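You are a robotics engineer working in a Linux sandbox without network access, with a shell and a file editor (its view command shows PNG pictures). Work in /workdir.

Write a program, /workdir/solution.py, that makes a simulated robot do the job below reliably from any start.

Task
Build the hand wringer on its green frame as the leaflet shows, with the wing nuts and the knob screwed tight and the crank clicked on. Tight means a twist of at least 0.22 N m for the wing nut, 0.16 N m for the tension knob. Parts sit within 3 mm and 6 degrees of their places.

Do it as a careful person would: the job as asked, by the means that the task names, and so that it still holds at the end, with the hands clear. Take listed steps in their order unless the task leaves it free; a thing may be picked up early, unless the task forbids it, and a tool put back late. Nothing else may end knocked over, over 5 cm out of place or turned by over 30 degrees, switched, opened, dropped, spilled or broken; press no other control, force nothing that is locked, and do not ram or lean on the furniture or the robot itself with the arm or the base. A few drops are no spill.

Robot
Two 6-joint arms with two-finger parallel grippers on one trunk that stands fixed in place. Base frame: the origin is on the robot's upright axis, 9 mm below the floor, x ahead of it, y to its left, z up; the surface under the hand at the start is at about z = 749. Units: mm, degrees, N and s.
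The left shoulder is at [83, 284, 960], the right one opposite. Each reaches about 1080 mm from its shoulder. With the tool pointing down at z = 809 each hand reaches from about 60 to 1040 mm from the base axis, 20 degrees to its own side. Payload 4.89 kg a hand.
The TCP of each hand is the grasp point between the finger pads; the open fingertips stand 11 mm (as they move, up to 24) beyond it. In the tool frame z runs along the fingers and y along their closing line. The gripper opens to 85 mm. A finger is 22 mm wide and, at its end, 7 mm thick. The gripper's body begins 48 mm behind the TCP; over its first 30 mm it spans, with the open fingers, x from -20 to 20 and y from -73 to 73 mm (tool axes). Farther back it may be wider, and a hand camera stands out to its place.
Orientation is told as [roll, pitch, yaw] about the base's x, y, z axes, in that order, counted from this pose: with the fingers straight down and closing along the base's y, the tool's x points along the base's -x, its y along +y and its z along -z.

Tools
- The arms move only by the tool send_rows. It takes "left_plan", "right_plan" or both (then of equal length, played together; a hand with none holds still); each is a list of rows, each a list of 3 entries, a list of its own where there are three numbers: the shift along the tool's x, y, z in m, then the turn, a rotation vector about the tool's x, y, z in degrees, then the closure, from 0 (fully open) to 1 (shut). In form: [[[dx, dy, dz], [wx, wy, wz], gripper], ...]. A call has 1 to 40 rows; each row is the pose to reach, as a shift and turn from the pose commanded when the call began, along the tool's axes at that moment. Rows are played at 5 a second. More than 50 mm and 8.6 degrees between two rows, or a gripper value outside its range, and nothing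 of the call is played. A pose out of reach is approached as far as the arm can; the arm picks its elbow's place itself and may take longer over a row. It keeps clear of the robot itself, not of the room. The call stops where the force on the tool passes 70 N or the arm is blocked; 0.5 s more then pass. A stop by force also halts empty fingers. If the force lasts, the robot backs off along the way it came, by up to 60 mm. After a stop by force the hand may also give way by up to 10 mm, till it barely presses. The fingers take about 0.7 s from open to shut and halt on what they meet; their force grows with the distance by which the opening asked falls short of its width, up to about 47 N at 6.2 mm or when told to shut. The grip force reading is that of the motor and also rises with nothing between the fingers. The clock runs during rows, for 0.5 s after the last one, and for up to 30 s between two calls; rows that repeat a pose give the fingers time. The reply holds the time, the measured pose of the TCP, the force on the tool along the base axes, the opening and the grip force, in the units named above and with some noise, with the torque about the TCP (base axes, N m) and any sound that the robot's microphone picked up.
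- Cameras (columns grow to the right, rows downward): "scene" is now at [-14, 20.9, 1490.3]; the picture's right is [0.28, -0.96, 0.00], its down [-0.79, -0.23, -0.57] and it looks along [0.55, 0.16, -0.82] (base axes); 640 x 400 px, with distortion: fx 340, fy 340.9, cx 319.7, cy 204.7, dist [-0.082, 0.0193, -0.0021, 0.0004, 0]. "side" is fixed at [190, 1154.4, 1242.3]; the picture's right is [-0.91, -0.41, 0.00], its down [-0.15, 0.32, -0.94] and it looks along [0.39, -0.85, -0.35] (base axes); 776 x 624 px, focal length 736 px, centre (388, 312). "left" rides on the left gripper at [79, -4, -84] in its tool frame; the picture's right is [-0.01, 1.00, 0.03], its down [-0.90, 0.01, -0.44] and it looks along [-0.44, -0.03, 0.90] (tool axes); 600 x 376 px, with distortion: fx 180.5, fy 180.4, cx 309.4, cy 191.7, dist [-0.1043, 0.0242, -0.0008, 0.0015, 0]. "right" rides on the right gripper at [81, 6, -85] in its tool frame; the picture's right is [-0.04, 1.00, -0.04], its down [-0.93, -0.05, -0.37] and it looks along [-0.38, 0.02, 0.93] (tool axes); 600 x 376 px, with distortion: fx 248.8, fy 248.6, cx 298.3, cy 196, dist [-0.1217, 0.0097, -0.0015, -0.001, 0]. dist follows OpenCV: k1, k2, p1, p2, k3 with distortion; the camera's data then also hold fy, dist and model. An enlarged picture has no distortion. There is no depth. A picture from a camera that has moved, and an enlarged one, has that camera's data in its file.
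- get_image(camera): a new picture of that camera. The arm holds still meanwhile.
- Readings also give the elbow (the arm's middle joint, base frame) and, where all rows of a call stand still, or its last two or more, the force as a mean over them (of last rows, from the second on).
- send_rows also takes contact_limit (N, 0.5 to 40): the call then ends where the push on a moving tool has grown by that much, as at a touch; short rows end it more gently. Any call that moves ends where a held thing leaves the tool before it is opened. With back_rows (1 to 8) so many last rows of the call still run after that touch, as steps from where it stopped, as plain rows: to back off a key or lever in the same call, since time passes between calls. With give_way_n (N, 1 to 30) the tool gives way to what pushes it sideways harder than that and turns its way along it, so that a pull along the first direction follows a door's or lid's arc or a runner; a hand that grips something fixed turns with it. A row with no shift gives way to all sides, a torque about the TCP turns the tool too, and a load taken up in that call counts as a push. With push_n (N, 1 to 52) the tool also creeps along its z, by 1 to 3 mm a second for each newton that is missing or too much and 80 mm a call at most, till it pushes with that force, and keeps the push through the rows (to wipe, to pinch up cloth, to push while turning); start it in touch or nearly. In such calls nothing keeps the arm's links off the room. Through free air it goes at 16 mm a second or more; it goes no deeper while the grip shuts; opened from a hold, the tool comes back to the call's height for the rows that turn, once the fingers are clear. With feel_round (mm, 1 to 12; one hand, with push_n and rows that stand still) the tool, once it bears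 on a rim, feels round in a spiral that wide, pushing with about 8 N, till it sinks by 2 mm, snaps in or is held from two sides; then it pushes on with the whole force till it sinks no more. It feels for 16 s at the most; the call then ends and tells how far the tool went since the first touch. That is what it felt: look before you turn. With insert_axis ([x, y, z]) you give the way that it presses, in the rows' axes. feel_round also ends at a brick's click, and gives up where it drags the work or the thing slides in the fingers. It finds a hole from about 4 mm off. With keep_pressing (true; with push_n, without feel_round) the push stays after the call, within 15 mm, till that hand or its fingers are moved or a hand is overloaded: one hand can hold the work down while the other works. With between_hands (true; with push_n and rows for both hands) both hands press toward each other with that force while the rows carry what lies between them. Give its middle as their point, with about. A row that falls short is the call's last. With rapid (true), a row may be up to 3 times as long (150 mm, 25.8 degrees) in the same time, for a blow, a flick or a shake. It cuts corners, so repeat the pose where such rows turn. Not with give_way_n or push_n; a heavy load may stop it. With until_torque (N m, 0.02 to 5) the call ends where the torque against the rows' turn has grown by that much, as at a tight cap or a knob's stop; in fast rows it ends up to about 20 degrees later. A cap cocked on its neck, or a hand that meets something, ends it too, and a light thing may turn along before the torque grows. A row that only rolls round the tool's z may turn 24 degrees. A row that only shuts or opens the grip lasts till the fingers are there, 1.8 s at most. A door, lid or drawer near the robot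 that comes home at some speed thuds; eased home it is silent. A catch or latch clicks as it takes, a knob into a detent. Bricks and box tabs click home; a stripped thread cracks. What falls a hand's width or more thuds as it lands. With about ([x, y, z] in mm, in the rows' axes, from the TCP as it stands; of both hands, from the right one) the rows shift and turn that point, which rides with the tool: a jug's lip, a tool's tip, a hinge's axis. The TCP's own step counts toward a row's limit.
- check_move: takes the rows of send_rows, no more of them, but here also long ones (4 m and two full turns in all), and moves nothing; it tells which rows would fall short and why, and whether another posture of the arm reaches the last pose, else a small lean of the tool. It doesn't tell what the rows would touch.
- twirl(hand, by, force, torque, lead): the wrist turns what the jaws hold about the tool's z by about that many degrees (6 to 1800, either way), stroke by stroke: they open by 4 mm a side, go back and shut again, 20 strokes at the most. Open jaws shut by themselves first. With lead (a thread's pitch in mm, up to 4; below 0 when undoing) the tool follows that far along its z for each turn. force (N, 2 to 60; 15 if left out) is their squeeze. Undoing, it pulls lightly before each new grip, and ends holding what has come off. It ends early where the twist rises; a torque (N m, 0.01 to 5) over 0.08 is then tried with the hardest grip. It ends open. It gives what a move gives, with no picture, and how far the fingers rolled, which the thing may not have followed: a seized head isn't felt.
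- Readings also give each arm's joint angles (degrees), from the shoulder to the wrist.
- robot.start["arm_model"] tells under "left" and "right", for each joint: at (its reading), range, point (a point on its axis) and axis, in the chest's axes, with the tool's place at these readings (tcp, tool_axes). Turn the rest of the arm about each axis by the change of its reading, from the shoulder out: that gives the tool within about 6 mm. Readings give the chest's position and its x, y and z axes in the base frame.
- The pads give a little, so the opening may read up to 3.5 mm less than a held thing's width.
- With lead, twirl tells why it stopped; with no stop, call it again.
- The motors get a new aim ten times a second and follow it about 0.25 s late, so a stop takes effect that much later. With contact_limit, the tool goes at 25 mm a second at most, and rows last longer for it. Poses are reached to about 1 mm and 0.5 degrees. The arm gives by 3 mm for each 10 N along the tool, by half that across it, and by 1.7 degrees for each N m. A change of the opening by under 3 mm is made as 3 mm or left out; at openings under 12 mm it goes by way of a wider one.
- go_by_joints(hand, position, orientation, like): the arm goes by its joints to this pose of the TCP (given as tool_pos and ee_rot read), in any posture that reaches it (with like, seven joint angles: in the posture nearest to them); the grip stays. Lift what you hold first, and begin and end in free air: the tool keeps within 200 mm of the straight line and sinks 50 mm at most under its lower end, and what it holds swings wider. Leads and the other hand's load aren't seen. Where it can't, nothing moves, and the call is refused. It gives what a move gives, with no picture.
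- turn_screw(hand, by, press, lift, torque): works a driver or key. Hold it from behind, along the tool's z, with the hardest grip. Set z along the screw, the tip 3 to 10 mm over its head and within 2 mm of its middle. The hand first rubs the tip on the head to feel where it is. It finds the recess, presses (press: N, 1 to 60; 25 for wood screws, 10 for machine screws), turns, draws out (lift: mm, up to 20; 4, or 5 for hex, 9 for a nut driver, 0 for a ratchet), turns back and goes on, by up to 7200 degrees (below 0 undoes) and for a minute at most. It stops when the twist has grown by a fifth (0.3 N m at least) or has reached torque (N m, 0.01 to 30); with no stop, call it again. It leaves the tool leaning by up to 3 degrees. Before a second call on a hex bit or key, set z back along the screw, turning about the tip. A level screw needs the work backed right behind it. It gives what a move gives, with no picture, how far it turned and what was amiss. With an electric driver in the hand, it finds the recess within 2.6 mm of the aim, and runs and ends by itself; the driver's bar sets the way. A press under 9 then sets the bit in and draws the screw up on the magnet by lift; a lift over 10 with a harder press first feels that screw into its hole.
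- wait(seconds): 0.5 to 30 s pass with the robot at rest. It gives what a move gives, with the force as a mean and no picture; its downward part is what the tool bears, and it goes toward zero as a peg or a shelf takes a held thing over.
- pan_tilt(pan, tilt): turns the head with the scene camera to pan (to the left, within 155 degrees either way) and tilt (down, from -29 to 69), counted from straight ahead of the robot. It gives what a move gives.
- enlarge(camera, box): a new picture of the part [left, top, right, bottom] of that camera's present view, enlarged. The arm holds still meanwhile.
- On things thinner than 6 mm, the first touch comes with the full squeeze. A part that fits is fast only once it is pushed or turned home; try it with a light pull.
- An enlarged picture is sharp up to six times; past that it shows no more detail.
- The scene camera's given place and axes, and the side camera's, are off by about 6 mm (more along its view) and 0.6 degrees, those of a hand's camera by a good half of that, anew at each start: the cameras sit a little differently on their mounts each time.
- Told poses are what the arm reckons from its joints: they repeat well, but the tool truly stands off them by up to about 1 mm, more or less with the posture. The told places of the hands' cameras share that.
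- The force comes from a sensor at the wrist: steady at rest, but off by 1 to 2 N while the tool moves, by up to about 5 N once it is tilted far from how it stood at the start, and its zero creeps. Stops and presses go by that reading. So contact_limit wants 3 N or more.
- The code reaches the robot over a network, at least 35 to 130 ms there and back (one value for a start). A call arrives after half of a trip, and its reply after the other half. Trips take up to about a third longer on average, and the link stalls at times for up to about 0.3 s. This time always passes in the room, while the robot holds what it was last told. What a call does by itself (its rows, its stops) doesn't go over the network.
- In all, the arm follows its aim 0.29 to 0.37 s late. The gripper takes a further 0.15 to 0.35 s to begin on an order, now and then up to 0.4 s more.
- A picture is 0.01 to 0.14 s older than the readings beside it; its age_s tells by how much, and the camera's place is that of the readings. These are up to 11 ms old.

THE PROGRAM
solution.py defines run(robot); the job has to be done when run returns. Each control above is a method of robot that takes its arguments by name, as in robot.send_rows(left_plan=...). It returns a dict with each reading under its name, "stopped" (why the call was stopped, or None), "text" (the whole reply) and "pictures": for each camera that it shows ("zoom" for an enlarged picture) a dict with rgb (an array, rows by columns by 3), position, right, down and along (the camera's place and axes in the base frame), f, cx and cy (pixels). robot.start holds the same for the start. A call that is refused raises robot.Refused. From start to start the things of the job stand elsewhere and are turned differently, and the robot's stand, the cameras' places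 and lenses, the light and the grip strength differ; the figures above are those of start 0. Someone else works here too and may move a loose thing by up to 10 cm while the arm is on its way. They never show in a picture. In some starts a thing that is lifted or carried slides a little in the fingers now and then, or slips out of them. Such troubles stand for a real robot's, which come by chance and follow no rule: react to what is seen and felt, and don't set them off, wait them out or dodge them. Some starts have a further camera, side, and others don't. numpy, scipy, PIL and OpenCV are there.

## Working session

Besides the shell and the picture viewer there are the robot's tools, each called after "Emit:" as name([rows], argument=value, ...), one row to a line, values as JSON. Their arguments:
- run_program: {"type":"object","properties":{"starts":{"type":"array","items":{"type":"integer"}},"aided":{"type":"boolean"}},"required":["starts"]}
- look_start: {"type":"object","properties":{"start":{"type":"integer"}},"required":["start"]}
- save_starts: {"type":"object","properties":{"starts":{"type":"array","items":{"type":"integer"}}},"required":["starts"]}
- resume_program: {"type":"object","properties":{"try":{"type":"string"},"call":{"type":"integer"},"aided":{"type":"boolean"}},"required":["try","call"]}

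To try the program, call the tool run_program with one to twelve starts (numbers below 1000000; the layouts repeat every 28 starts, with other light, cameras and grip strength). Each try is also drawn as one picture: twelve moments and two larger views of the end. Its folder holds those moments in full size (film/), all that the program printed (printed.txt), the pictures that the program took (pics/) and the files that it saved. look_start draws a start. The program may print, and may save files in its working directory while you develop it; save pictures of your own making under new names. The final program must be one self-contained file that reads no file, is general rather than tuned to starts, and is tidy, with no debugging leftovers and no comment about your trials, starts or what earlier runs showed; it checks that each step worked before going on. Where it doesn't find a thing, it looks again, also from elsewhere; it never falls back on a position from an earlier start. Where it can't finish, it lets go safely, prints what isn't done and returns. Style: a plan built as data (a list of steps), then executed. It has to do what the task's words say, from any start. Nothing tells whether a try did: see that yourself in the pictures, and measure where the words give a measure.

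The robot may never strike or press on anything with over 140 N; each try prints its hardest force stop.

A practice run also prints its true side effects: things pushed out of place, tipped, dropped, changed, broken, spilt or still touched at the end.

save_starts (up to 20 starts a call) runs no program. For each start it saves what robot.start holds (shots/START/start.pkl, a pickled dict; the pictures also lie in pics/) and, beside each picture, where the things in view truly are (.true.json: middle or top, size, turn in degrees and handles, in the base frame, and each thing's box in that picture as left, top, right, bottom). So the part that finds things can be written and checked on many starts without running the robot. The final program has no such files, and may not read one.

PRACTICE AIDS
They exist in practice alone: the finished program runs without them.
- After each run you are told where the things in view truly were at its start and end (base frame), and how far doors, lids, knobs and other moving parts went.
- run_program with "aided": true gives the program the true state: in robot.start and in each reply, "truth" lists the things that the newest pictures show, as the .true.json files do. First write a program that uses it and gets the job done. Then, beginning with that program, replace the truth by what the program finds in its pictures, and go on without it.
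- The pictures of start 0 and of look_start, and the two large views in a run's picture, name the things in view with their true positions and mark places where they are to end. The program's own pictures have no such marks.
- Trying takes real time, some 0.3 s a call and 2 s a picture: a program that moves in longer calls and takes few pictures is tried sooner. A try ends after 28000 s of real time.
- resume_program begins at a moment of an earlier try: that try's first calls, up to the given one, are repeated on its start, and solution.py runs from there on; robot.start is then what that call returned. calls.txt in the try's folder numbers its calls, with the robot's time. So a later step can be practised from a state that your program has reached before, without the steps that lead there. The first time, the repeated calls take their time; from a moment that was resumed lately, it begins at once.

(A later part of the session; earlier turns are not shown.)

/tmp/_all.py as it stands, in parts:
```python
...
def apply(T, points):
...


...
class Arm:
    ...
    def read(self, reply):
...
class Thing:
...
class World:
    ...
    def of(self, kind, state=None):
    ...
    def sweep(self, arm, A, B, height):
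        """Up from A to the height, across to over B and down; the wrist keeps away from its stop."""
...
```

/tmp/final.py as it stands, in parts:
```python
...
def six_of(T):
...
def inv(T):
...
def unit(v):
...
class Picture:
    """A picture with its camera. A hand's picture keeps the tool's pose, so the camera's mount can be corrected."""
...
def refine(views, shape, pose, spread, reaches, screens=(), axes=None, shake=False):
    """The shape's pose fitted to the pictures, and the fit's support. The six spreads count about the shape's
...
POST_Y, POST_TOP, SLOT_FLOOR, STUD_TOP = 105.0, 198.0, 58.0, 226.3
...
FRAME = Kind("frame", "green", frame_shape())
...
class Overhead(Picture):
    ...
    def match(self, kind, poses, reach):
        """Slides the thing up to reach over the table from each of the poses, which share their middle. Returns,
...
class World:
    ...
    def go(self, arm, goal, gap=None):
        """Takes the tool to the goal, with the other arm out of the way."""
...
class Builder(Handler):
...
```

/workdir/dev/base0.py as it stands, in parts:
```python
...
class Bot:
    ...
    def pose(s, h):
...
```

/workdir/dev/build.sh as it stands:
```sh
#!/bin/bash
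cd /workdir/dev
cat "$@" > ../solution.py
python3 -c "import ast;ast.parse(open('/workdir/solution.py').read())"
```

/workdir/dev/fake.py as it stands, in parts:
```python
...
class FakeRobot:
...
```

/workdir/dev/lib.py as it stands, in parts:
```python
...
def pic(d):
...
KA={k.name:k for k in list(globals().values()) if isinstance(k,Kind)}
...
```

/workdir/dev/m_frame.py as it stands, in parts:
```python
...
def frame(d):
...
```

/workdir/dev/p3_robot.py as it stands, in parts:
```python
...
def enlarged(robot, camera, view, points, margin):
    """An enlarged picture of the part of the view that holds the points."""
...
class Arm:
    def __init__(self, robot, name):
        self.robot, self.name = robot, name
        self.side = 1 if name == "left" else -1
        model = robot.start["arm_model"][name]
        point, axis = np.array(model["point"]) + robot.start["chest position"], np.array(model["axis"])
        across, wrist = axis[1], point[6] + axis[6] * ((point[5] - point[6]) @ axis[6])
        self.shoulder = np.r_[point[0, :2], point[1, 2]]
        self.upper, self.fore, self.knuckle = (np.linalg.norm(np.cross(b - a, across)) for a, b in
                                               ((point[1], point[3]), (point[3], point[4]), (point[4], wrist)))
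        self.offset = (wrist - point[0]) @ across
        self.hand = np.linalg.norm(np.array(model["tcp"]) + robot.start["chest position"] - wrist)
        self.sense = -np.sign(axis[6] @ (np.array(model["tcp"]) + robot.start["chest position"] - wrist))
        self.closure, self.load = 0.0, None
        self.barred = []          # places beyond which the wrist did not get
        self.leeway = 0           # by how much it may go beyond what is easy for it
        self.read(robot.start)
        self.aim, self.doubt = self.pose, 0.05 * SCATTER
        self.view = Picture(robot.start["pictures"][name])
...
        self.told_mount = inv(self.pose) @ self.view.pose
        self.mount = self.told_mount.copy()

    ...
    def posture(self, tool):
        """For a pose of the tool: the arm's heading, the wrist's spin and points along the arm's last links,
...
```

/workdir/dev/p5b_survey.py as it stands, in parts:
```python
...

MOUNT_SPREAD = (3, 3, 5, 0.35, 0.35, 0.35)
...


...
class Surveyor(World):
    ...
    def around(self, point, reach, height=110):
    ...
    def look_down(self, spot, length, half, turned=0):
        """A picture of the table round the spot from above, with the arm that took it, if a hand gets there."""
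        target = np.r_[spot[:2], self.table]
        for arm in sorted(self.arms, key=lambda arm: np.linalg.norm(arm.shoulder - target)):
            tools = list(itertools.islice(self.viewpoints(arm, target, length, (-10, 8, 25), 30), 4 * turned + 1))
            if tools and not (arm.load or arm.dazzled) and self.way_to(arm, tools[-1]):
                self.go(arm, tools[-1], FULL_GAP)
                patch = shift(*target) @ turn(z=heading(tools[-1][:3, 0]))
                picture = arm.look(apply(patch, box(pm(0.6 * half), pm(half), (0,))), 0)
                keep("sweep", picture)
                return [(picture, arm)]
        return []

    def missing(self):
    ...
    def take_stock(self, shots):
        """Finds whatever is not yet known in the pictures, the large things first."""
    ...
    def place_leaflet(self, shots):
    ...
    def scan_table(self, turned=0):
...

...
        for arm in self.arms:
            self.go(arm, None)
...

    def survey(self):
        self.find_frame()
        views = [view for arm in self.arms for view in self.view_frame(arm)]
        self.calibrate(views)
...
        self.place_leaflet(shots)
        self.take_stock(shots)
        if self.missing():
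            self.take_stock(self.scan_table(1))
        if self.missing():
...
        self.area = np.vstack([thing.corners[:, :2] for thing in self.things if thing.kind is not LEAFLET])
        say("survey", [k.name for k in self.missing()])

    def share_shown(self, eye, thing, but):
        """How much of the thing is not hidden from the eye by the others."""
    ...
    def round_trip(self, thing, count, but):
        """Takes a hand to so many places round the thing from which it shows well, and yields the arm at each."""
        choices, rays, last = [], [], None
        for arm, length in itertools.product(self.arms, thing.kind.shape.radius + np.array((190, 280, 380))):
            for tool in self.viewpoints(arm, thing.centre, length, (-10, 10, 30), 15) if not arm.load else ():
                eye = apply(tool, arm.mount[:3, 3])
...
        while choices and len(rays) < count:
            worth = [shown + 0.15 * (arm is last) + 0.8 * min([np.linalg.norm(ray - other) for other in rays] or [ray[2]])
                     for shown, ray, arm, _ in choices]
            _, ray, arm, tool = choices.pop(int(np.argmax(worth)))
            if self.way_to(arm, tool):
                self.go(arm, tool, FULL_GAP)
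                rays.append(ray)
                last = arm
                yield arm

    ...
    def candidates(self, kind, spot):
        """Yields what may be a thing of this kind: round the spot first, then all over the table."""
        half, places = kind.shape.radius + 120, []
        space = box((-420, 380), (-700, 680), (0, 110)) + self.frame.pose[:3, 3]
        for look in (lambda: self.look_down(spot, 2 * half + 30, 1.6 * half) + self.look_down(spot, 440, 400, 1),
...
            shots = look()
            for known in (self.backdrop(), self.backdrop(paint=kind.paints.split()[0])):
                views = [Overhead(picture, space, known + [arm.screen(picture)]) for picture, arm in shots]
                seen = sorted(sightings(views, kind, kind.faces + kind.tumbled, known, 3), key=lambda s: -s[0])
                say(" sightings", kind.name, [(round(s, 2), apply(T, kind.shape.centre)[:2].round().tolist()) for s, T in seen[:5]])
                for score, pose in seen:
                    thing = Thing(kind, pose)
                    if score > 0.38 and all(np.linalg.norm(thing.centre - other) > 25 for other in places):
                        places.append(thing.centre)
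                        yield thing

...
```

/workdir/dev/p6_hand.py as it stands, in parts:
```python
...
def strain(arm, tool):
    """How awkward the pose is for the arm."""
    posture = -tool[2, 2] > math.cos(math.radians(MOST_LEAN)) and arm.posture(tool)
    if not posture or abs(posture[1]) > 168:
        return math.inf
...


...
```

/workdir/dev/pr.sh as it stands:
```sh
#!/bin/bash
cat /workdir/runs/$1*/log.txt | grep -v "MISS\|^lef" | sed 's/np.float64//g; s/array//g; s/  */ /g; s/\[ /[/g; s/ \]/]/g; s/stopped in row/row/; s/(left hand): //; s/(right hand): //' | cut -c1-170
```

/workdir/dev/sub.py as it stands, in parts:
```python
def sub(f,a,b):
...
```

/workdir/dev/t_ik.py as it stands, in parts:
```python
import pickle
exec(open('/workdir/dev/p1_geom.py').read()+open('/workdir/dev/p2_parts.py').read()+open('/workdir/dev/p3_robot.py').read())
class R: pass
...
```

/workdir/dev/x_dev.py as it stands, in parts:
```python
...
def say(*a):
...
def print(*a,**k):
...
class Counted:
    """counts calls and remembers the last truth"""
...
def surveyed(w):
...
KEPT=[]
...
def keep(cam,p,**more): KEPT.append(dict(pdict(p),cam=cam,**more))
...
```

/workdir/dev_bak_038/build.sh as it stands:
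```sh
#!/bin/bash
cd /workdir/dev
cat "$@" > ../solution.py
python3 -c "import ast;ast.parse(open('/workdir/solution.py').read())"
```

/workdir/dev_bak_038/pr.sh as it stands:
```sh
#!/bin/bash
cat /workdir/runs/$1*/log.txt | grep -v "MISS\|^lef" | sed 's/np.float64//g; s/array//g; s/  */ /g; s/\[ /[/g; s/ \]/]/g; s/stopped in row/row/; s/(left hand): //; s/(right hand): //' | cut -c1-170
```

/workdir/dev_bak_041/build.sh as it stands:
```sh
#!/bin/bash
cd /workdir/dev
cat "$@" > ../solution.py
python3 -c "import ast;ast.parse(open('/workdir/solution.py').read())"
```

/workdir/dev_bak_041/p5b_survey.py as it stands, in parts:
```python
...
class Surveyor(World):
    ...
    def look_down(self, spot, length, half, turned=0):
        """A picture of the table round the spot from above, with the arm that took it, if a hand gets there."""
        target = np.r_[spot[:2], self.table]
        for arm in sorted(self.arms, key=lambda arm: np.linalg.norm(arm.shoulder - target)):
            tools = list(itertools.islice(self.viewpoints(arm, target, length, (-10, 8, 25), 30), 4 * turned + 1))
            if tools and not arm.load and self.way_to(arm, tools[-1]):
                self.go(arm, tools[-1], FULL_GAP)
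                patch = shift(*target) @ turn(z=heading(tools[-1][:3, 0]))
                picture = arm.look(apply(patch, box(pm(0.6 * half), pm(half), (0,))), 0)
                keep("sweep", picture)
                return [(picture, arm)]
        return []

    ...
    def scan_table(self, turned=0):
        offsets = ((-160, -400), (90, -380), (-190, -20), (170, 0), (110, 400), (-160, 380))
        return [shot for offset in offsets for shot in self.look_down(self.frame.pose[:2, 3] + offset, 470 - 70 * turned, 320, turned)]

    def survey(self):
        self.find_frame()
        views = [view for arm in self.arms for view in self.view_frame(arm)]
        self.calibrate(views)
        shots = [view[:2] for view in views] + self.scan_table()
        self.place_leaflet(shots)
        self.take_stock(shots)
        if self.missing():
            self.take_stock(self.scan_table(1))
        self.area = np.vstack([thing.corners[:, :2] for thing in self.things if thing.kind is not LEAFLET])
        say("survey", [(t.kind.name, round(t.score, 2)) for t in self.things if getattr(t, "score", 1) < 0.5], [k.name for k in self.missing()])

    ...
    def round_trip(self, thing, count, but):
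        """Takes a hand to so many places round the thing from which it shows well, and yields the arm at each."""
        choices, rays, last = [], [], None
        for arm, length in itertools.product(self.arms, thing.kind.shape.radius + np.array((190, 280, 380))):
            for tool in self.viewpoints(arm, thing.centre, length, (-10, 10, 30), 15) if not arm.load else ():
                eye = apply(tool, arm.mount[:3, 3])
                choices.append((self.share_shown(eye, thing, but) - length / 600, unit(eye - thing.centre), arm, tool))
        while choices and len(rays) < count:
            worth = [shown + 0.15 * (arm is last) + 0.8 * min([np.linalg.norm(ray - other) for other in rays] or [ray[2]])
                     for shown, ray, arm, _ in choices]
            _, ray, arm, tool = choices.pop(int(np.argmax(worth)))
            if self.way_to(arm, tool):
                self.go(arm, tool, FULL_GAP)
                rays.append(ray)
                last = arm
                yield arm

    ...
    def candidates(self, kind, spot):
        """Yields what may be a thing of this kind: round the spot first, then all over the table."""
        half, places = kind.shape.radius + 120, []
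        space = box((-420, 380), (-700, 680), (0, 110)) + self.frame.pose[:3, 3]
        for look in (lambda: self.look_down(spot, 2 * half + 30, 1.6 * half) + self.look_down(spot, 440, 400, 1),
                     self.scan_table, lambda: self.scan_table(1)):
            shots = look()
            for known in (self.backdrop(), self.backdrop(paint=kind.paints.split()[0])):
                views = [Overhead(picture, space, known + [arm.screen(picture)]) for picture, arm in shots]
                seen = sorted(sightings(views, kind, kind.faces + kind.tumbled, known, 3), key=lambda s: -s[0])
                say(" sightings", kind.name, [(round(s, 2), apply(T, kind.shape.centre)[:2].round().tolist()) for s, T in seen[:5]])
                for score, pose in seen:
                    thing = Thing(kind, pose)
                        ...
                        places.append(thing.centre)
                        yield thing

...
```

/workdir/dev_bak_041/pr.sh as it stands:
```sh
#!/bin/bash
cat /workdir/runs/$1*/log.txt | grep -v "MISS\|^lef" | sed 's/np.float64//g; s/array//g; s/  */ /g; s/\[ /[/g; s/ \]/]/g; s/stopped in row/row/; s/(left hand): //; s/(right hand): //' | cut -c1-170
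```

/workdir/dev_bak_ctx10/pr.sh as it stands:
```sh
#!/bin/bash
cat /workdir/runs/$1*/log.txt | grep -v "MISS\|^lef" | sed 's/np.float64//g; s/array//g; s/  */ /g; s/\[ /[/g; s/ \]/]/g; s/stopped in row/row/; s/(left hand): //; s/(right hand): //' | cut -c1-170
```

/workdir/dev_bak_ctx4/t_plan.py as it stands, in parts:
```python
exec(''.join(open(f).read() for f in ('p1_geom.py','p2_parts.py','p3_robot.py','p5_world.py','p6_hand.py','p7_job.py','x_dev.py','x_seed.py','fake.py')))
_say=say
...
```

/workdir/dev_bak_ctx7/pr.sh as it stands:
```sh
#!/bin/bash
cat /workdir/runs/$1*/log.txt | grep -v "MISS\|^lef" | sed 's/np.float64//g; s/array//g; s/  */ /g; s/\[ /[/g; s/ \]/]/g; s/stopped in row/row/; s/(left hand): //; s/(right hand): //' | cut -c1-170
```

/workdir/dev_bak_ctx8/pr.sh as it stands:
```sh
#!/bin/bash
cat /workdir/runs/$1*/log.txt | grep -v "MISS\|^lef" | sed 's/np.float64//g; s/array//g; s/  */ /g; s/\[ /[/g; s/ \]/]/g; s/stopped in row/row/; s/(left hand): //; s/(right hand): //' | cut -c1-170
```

View /tmp/m.jpg

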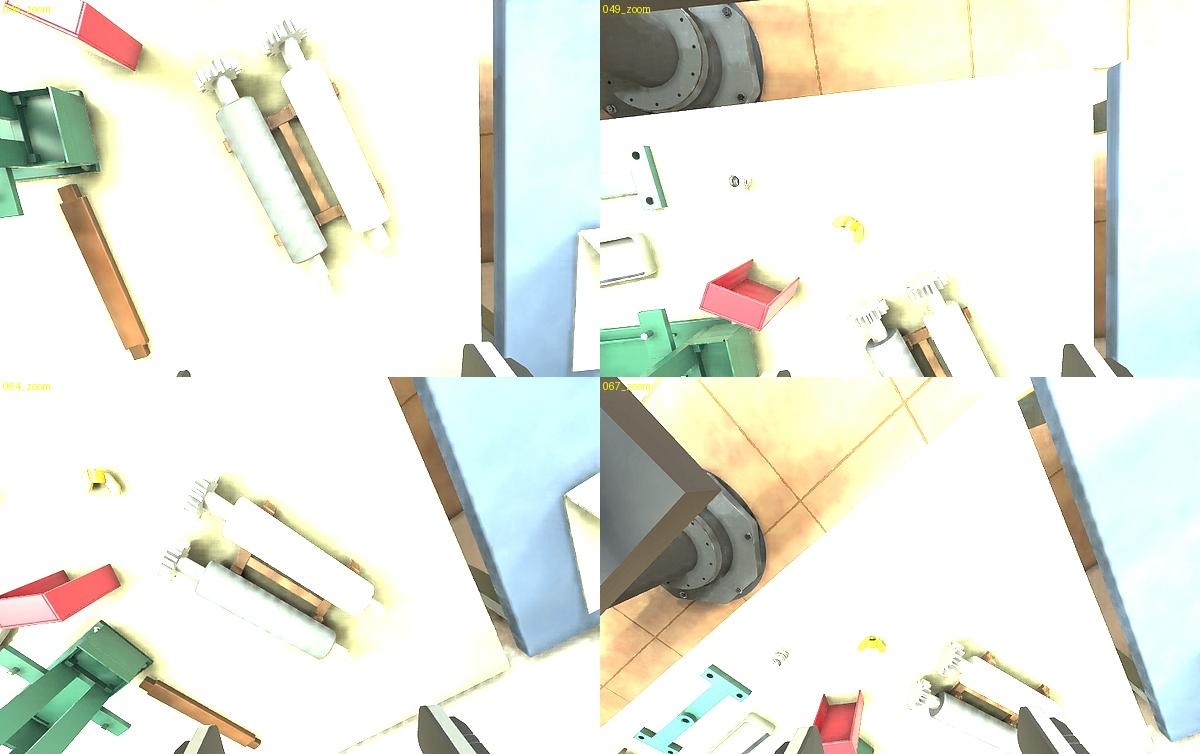

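```bash
cd /workdir/dev && cat > /tmp/e.py <<'EOF'
from sub import *
sub('p3_robot.py','''        self.told_mount = inv(self.pose) @ self.view.pose
''','''        self.dazzled = (self.view.rgb.max(2) > 250).mean() > 0.3      # its camera shows outlines, but no true colours
        self.told_mount = inv(self.pose) @ self.view.pose
''')
sub('p6_hand.py','''    return max(0, -arm.side * posture[0] - 20) / 30 + abs(posture[1]) / 90 + 3 * (1 + tool[2, 2])
''','''    return max(0, -arm.side * posture[0] - 20) / 30 + abs(posture[1]) / 90 + 3 * (1 + tool[2, 2]) + 4 * arm.dazzled
''')
sub('p5b_survey.py','''MOUNT_SPREAD = (3, 3, 5, 0.35, 0.35, 0.35)
''','''MOUNT_SPREAD = (3, 3, 5, 0.35, 0.35, 0.35)
PATCHES = ((-160, -400), (90, -380), (-190, -20), (170, 0), (110, 400), (-160, 380))      # of the table, round the frame
''')
sub('p5b_survey.py','if tools and not arm.load and self.way_to','if tools and not (arm.load or arm.dazzled) and self.way_to')
sub('p5b_survey.py','''        offsets = ((-160, -400), (90, -380), (-190, -20), (170, 0), (110, 400), (-160, 380))
        return [shot for offset in offsets
                for shot in self.look_down(self.frame.pose[:2, 3] + offset, 470 - 70 * turned, 320, turned)]
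''','''        spots = self.frame.pose[:2, 3] + PATCHES
        return [shot for spot in spots for shot in self.look_down(spot, 470 - 70 * turned, 320, turned)]

    def scan_from_head(self):
        """Enlarged pictures of the table from the head's camera, whose place is corrected by how it shows the frame."""
        for arm in self.arms:
            self.go(arm, None)
        view = Picture(self.robot.get_image(camera="scene")["pictures"]["scene"])
        parts = [self.frame.corners] + [self.around(spot, 170, 30) for spot in self.frame.pose[:2, 3] + PATCHES]
        pictures = [Picture(enlarged(self.robot, "scene", view, part, 10)) for part in parts]
        overhead = self.overhead(pictures[0], self.around(self.frame.centre, 220, STUD_TOP), but=self.frame)
        seen, _ = refine(pictures[:1], FRAME.shape, overhead.match(FRAME, [self.frame.pose], 55)[0][1],
                         (8, 8, 8, 0.5, 0.5, 1), (8, 6, 4, 3, 2, 1.5, 1))
        for picture in pictures:
            picture.pose = self.frame.pose @ inv(seen) @ picture.pose
            keep("head", picture)
        say("head", _, six_of(inv(self.frame.pose) @ seen))
        return [(picture, None) for picture in pictures[1:]]
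''')
sub('p5b_survey.py','''        shots = [view[:2] for view in views] + self.scan_table()
        self.place_leaflet(shots)
        self.take_stock(shots)
        if self.missing():
            self.take_stock(self.scan_table(1))
''','''        shots = [(picture, arm) for picture, arm, _ in views if not arm.dazzled] + self.scan_table()
        if any(arm.dazzled for arm in self.arms):
            shots += self.scan_from_head()
        self.place_leaflet(shots)
        self.take_stock(shots)
        if self.missing():
            self.take_stock(self.scan_table(1))
        if self.missing():
            self.take_stock(self.scan_from_head())
''')
sub('p5b_survey.py','''                choices.append((self.share_shown(eye, thing, but) - length / 600, unit(eye - thing.centre), arm, tool))
''','''                shown = self.share_shown(eye, thing, but) - length / 600 - arm.dazzled
                choices.append((shown, unit(eye - thing.centre), arm, tool))
''')
sub('p5b_survey.py','self.scan_table, lambda: self.scan_table(1)):','self.scan_table, lambda: self.scan_table(1), self.scan_from_head):')
EOF
PYTHONPATH=. python3 /tmp/e.py; python3 strip.py /tmp/final.py; cat > x_head.py <<'EOF'

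# ---- experiment: survey only, with the head's pictures too
def run(robot):
    w=Builder(Counted(robot)); w.survey()
    if not any(k['cam']=='head' for k in KEPT): w.scan_from_head()
    surveyed(w)
EOF
./build.sh $(cat PARTS) x_dev.py x_head.py; python3 t_smoke.py ../runs/031_start204 | tail -2 | cut -c1-200; python3 - <<'EOF'
import glob,numpy as np
from PIL import Image
v={}
for f in glob.glob('/workdir/runs/*/pics/000_[lr]*.png')+glob.glob('/workdir/shots/*/pics/000_[lr]*.png'):
    v[f.split('/')[-3].split('start')[-1]+f[-9:-4]]=round(float((np.array(Image.open(f).convert('RGB')).max(2)>250).mean()),2)
print(sorted(v.items(),key=lambda k:-k[1])[:12])
EOF
```

```text
unknown set()
unused set() set()
2383 lines; over 140: []
 inspect wing nut 0.86 0.65 [445.83 345.76 757.2 ] [-0.19  0.98  0.  ] 
True [444.93 345.77 757.58]
[('270_left', 0.78), ('244_left', 0.17), ('115_left', 0.15), ('5044_left', 0.15), ('244right', 0.12), ('232_left', 0.11), ('250right', 0.08), ('16right', 0.08), ('5059_left', 0.07), ('231right', 0.06), ('5026_left', 0.06), ('206_left', 0.04)]
```

Emit:
run_program(starts=[270,115,5044,5033], aided=true)

```text
start 270: the program ran to its end; ended at 133 s after 56 calls; force stops 0; side effects: none; picture: runs/046_start270/film.png
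truly, at the start (base frame, mm): drip pan middle [435.0, 230.0, 749.0], turned -84.0 degrees; pale bearing block middle [456.0, -78.0, 749.0], turned -62.0 degrees; dark bearing block middle [340.0, 44.0, 755.0], turned 95.0 degrees; coil spring middle [351.0, 444.0, 752.0], turned -160.0 degrees; feed board middle [609.0, -119.0, 744.0], turned -3.0 degrees; pale bearing block middle [364.0, -45.0, 749.0], turned 21.0 degrees; dark bearing block middle [707.0, 6.0, 755.0], turned -138.0 degrees; coil spring middle [490.0, 92.0, 752.0], turned 122.0 degrees; feed board middle [617.0, -244.0, 744.0], turned 170.0 degrees; grey roller middle [643.0, 623.0, 768.0], turned 111.0 degrees; white roller middle [605.0, 694.0, 768.0], turned 111.0 degrees; pressure bar middle [732.0, 398.0, 744.0], turned 12.0 degrees; top bridge middle [344.0, 228.0, 748.0], turned -87.0 degrees; gear guard middle [474.0, 456.0, 792.0], turned 152.0 degrees; wing nut middle [445.0, -250.0, 747.0], turned -152.0 degrees; wing nut middle [417.0, 564.0, 747.0], turned 49.0 degrees
truly, at the end (base frame, mm): drip pan middle [435.0, 230.0, 749.0], turned -84.0 degrees; pale bearing block middle [456.0, -78.0, 749.0], turned -62.0 degrees; dark bearing block middle [340.0, 44.0, 755.0], turned 95.0 degrees; coil spring middle [351.0, 444.0, 752.0], turned -160.0 degrees; feed board middle [609.0, -119.0, 744.0], turned -3.0 degrees; pale bearing block middle [364.0, -45.0, 749.0], turned 21.0 degrees; dark bearing block middle [707.0, 6.0, 755.0], turned -138.0 degrees; coil spring middle [490.0, 92.0, 752.0], turned 122.0 degrees; feed board middle [617.0, -244.0, 744.0], turned 170.0 degrees; grey roller middle [643.0, 623.0, 768.0], turned 111.0 degrees; white roller middle [605.0, 694.0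, 768.0], turned 111.0 degrees; pressure bar middle [732.0, 398.0, 744.0], turned 12.0 degrees; top bridge middle [344.0, 228.0, 748.0], turned -87.0 degrees; gear guard middle [474.0, 456.0, 792.0], turned 152.0 degrees; wing nut middle [445.0, -250.0, 747.0], turned -152.0 degrees; wing nut middle [417.0, 564.0, 747.0], turned 49.0 degrees

start 115: the program ran to its end; ended at 113 s after 49 calls; force stops 0; side effects: none; picture: runs/046_start115/film.png
truly, at the start (base frame, mm): drip pan middle [489.0, 112.0, 748.0], turned 98.0 degrees; pale bearing block middle [647.0, 363.0, 749.0], turned -135.0 degrees; dark bearing block middle [618.0, -83.0, 754.0], turned -19.0 degrees; coil spring middle [370.0, -363.0, 751.0], turned 18.0 degrees; feed board middle [582.0, -194.0, 743.0], turned -9.0 degrees; pale bearing block middle [336.0, -43.0, 749.0], turned -142.0 degrees; dark bearing block middle [355.0, -146.0, 754.0], turned -43.0 degrees; coil spring middle [395.0, -231.0, 751.0], turned 116.0 degrees; feed board middle [520.0, -265.0, 743.0], turned -11.0 degrees; grey roller middle [679.0, 473.0, 768.0], turned 75.0 degrees; white roller middle [682.0, 555.0, 768.0], turned 74.0 degrees; pressure bar middle [674.0, 198.0, 743.0], turned 95.0 degrees; top bridge middle [372.0, 162.0, 747.0], turned -98.0 degrees; gear guard middle [484.0, 397.0, 791.0], turned -139.0 degrees; wing nut middle [485.0, 536.0, 746.0], turned 6.0 degrees; wing nut middle [433.0, 8.0, 746.0], turned 97.0 degrees
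truly, at the end (base frame, mm): drip pan middle [489.0, 112.0, 748.0], turned 98.0 degrees; pale bearing block middle [647.0, 363.0, 749.0], turned -135.0 degrees; dark bearing block middle [618.0, -83.0, 754.0], turned -19.0 degrees; coil spring middle [370.0, -363.0, 751.0], turned 18.0 degrees; feed board middle [582.0, -194.0, 743.0], turned -9.0 degrees; pale bearing block middle [336.0, -43.0, 749.0], turned -142.0 degrees; dark bearing block middle [355.0, -146.0, 754.0], turned -43.0 degrees; coil spring middle [395.0, -231.0, 751.0], turned 116.0 degrees; feed board middle [520.0, -265.0, 743.0], turned -11.0 degrees; grey roller middle [679.0, 473.0, 768.0], turned 75.0 degrees; white roller middle [682.0, 555.0, 768.0], turned 74.0 degrees; pressure bar middle [674.0, 198.0, 743.0], turned 95.0 degrees; top bridge middle [372.0, 162.0, 747.0], turned -98.0 degrees; gear guard middle [484.0, 397.0, 791.0], turned -139.0 degrees; wing nut middle [485.0, 536.0, 746.0], turned 6.0 degrees; wing nut middle [433.0, 8.0, 746.0], turned 97.0 degrees

start 5044: the program ran to its end; ended at 113 s after 49 calls; force stops 0; side effects: none; picture: runs/046_start5044/film.png
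truly, at the start (base frame, mm): drip pan middle [448.0, 164.0, 758.0], turned -106.0 degrees; pale bearing block middle [355.0, 509.0, 758.0], turned -123.0 degrees; dark bearing block middle [376.0, -91.0, 764.0], turned 20.0 degrees; coil spring middle [340.0, 2.0, 761.0], turned 130.0 degrees; feed board middle [518.0, -214.0, 753.0], turned 165.0 degrees; pale bearing block middle [683.0, 94.0, 758.0], turned 149.0 degrees; dark bearing block middle [744.0, 283.0, 764.0], turned 68.0 degrees; coil spring middle [648.0, -42.0, 761.0], turned -151.0 degrees; feed board middle [479.0, -347.0, 753.0], turned 164.0 degrees; grey roller middle [608.0, 635.0, 777.0], turned -94.0 degrees; white roller middle [613.0, 554.0, 777.0], turned -94.0 degrees; pressure bar middle [591.0, 431.0, 753.0], turned 15.0 degrees; top bridge middle [342.0, 156.0, 757.0], turned -91.0 degrees; gear guard middle [432.0, 316.0, 801.0], turned -23.0 degrees; wing nut middle [487.0, -2.0, 756.0], turned -151.0 degrees; wing nut middle [493.0, 59.0, 756.0], turned -31.0 degrees
truly, at the end (base frame, mm): drip pan middle [448.0, 164.0, 758.0], turned -106.0 degrees; pale bearing block middle [355.0, 509.0, 758.0], turned -123.0 degrees; dark bearing block middle [376.0, -91.0, 764.0], turned 20.0 degrees; coil spring middle [340.0, 2.0, 761.0], turned 130.0 degrees; feed board middle [518.0, -214.0, 753.0], turned 165.0 degrees; pale bearing block middle [683.0, 94.0, 758.0], turned 149.0 degrees; dark bearing block middle [744.0, 283.0, 764.0], turned 68.0 degrees; coil spring middle [648.0, -42.0, 761.0], turned -151.0 degrees; feed board middle [479.0, -347.0, 753.0], turned 164.0 degrees; grey roller middle [608.0, 635.0, 777.0], turned -94.0 degrees; white roller middle [613.0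, 554.0, 777.0], turned -94.0 degrees; pressure bar middle [591.0, 431.0, 753.0], turned 15.0 degrees; top bridge middle [342.0, 156.0, 757.0], turned -91.0 degrees; gear guard middle [432.0, 316.0, 801.0], turned -23.0 degrees; wing nut middle [487.0, -2.0, 756.0], turned -151.0 degrees; wing nut middle [493.0, 59.0, 756.0], turned -31.0 degrees

start 5033: the program ran to its end; ended at 107 s after 47 calls; force stops 0; side effects: none; picture: runs/046_start5033/film.png
truly, at the start (base frame, mm): drip pan middle [560.0, 274.0, 759.0], turned -105.0 degrees; pale bearing block middle [534.0, 117.0, 760.0], turned -154.0 degrees; dark bearing block middle [628.0, 249.0, 765.0], turned 5.0 degrees; coil spring middle [593.0, -7.0, 762.0], turned -60.0 degrees; feed board middle [697.0, -157.0, 754.0], turned -7.0 degrees; pale bearing block middle [486.0, 42.0, 760.0], turned 52.0 degrees; dark bearing block middle [535.0, 466.0, 765.0], turned -154.0 degrees; coil spring middle [780.0, 283.0, 762.0], turned 122.0 degrees; feed board middle [603.0, -271.0, 754.0], turned -19.0 degrees; grey roller middle [642.0, 594.0, 779.0], turned 71.0 degrees; white roller middle [659.0, 673.0, 779.0], turned 71.0 degrees; pressure bar middle [727.0, 480.0, 754.0], turned -11.0 degrees; top bridge middle [470.0, 278.0, 758.0], turned -97.0 degrees; gear guard middle [596.0, 407.0, 802.0], turned 115.0 degrees; wing nut middle [608.0, 50.0, 757.0], turned 145.0 degrees; wing nut middle [775.0, 205.0, 757.0], turned 157.0 degrees
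truly, at the end (base frame, mm): drip pan middle [560.0, 274.0, 759.0], turned -105.0 degrees; pale bearing block middle [534.0, 117.0, 760.0], turned -154.0 degrees; dark bearing block middle [628.0, 249.0, 765.0], turned 5.0 degrees; coil spring middle [593.0, -7.0, 762.0], turned -60.0 degrees; feed board middle [697.0, -157.0, 754.0], turned -7.0 degrees; pale bearing block middle [486.0, 42.0, 760.0], turned 52.0 degrees; dark bearing block middle [535.0, 466.0, 765.0], turned -154.0 degrees; coil spring middle [780.0, 283.0, 762.0], turned 122.0 degrees; feed board middle [603.0, -271.0, 754.0], turned -19.0 degrees; grey roller middle [642.0, 594.0, 779.0], turned 71.0 degrees; white roller middle [659.0, 673.0, 779.0], turned 71.0 degrees; pressure bar middle [727.0, 480.0, 754.0], turned -11.0 degrees; top bridge middle [470.0, 278.0, 758.0], turned -97.0 degrees; gear guard middle [596.0, 407.0, 802.0], turned 115.0 degrees; wing nut middle [608.0, 50.0, 757.0], turned 145.0 degrees; wing nut middle [775.0, 205.0, 757.0], turned 157.0 degrees
```

```bash
cd /workdir/dev && for r in 270 115 5044 5033; do echo "== $r"; ./pr.sh 043_start$r | grep "weak\|survey\|SURVEY\|head\|pads\|calib\|frame view" | cut -c1-150; done
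```

```text
== 270
== 115
== 5044
== 5033cat: '/workdir/runs/043_start270*/log.txt': No such file or directory
cat: '/workdir/runs/043_start115*/log.txt': No such file or directory
cat: '/workdir/runs/043_start5044*/log.txt': No such file or directory
cat: '/workdir/runs/043_start5033*/log.txt': No such file or directory
```

```bash
cd /workdir/dev && for r in 270 115 5044 5033; do echo "== $r"; ./pr.sh 046_start$r | grep "weak\|survey\|SURVEY\|head\|pads\|calib" | cut -c1-150; done; ./pr.sh 046_start270 | grep "frame view\|leaflet"; cat > t_stock.py <<'EOF'
# take_stock offline from saved survey pictures: python3 t_stock.py CAMS RUNS (CAMS like cal,sweep or head)
import sys; CAMS=sys.argv[1].split(','); RS=sys.argv[2:]; sys.argv=['x']
exec(open('lib.py').read()); exec(open('fake.py').read())
for R in RS:
    d=pickle.load(open(R+'/sweep.pkl','rb')); w=Builder(FakeRobot(0))
    w.things=[Thing(KA[n],p,s) for n,p,s in d['things'] if n in ('frame','leaflet')]; w.frame=w.of(FRAME)[0]
    w.take_stock([(pic(p),w.arms[0] if p['tool'] is not None else None) for p in d['pics'] if p['cam'] in CAMS])
    off=[(t.kind.name,round(e)) for t in w.things for e in [min([np.linalg.norm(t.centre-apply(p,t.kind.shape.centre)) for n,p,s in d['things'] if n==t.kind.name]+[999])] if e>3]
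    say(R[-4:],[k.name for k in w.missing()],off)
EOF
python3 t_stock.py head ../runs/046_* | tr '\n' ';' | sed 's/];/]\n/g'; python3 - <<'EOF'
import pickle,numpy as np
d=pickle.load(open('/workdir/runs/046_start270/sweep.pkl','rb'))
print([(n,p[:2,3].round().tolist(),round(np.degrees(np.arctan2(p[1,0],p[0,0])))) for n,p,s in d['things']])
EOF
R=../runs/046_start270/pics; python3 mont.py /tmp/m.jpg 4 0.6 $(ls $R/*zoom.png | tail -12)
```

```text
== 270
weak leaflet 0.39
pads left 0.91 [3.65 2.31 0.16 0.01 0.07 -0.16]
pads left 0.96 [3.93 2.34 0.34 0.03 0.01 -0.02]
pads right 0.96 [0.44 -1.93 3.49 0.01 -0.06 -0.35]
calibrated [4.5 2.41 0.31 0.09 -0.26 0.06 0.23 -2.18 3.52 -0.15 0.02 -0.45] 1.91 [561.42 265.96 736.11 0. 0. 0.63]
head 0.89 [3.12 -2.84 2.29 -0.51 -0.07 0.2]
survey []
SURVEY 56 132.8 151 35
== 115
weak leaflet 0.39
pads left 0.93 [1.16 -4.68 5.16 -0.04 0.2 0.16]
pads right 0.9 [-2.47 1.56 -5.03 0. 0.17 0.24]
pads right 0.95 [-2.12 1.69 -5.13 0.09 0.04 0.3]
calibrated [1.55 -4.81 5.31 -0.12 0.03 0.23 -1.99 1.94 -5.32 0.19 -0.07 0.19] 2.55 [583.11 162.82 737.04 0. 0. -3.96]
weak coil spring 0.47
survey []
head 0.87 [-8.85 7.43 7.36 0.26 0.11 0.41]
SURVEY 49 112.4 136 33
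== 5044
weak leaflet 0.39
pads left 0.93 [-2.9 2.84 9.1 0.02 0.15 -0.08]
pads right 0.92 [-1.26 -1.2 4.24 -0.02 0.45 0.1]
pads right 0.94 [-1. -1.03 4.33 0.07 0.3 0.07]
calibrated [-2.66 3.14 8.89 0.21 0.03 -0.08 -0.82 -0.76 4.2 0.23 0.18 -0.] 2.05 [581.71 171.02 746.74 0. 0. -1.15]
survey []
head 0.87 [0.31 -0.56 2.14 0.14 0.34 -0.48]
SURVEY 49 112.8 134 33
== 5033
weak leaflet 0.4
pads left 0.94 [-0.93 -1.2 -3.66 0.1 0.01 0.18]
pads right 0.94 [-4.72 -2.19 -3.94 0.09 -0.02 -0.13]
calibrated [-1. -1.35 -3.67 -0. 0.02 0.15 -4.22 -2.23 -3.93 0.1 -0.28 -0.19] 2.03 [698.61 244.35 748.48 0. 0. -3.97]
survey []
head 0.87 [4.55 1.77 -7.9 -0.4 -0.01 0.27]
SURVEY 47 106.9 127 31
weak leaflet 0.39
frame view left 0.84 0 [562.52 263.6 737.28 -0.27 0.23 1.22]
frame view left 0.87 0 [563.59 267.59 737.51 0.23 0. 0.92]
frame view left 0.85 0 [562.56 267.12 737.13 0.13 0.11 1.01]
frame view left 0.85 0 [562.38 264.9 737.23 -0.08 -0.09 1.06]
frame view right 0.86 0 [563.31 266.16 736.27 0. -0.03 0.51]
frame view right 0.81 0 [563.24 265.05 737.28 -0.04 0.01 0.64]
frame view right 0.8 0 [561.8 265.87 735.72 0.01 0.3 0.7]
frame view right 0.86 0 [561.42 265.96 736.11 -0.04 0.27 0.63]
leaflet [((0.75), ([767.11, -89.07, 0.56]))]
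weak white roller 0.48;weak coil spring 0.44;t115 [] [('pressure bar', 23), ('drip pan', 4), ('wing nut', 5), ('coil spring', 5)]
t270 ['coil spring'] []
5033 [] []
weak pale bearing block 0.46;weak coil spring 0.45;5044 ['pale bearing block'] []
[('frame', [563.0, 266.0], 1), ('leaflet', [767.0, -89.0], 1), ('gear guard', [473.0, 457.0], -119), ('feed board', [617.0, -243.0], 80), ('top bridge', [343.0, 229.0], 3), ('pressure bar', [731.0, 399.0], 101), ('wooden stand', [410.0, -169.0], 84), ('feed board', [608.0, -118.0], 87), ('crank', [441.0, 58.0], 13), ('drip pan', [434.0, 230.0], 6), ('tension knob', [350.0, -209.0], -144), ('grey roller', [638.0, 622.0], 111), ('white roller', [609.0, 696.0], 111), ('cradle', [624.0, 659.0], 111), ('wing nut', [449.0, -259.0], -153), ('dark bearing block', [340.0, 44.0], 5), ('pale bearing block', [363.0, -44.0], 111), ('wing nut', [409.0, 572.0], 49), ('pale bearing block', [456.0, -77.0], 28), ('dark bearing block', [706.0, 6.0], 132), ('coil spring', [489.0, 93.0], 0), ('coil spring', [350.0, 445.0], 15)]
```

View /tmp/m.jpg

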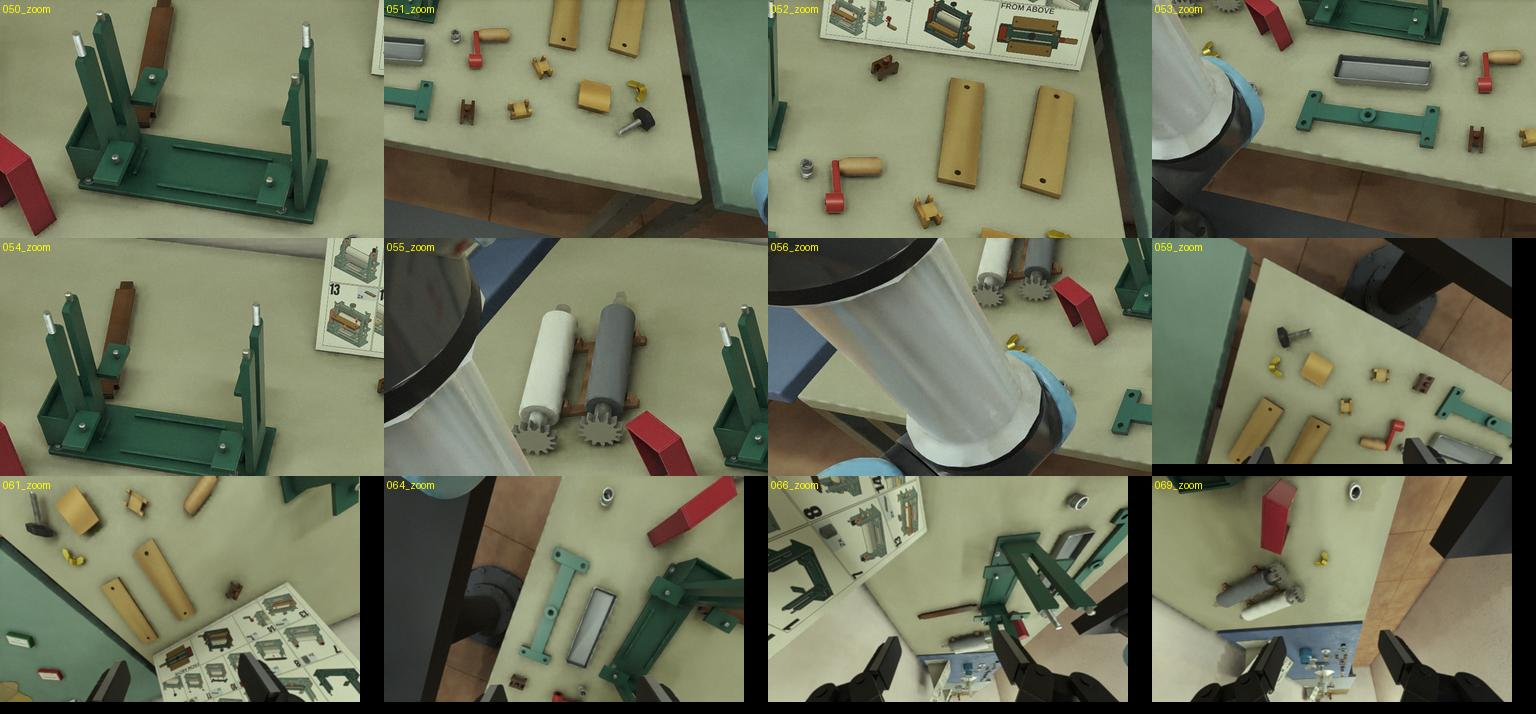

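```bash
cd /workdir/dev && ./build.sh $(cat PARTS) x_dev.py
```

```text
(no output)
```

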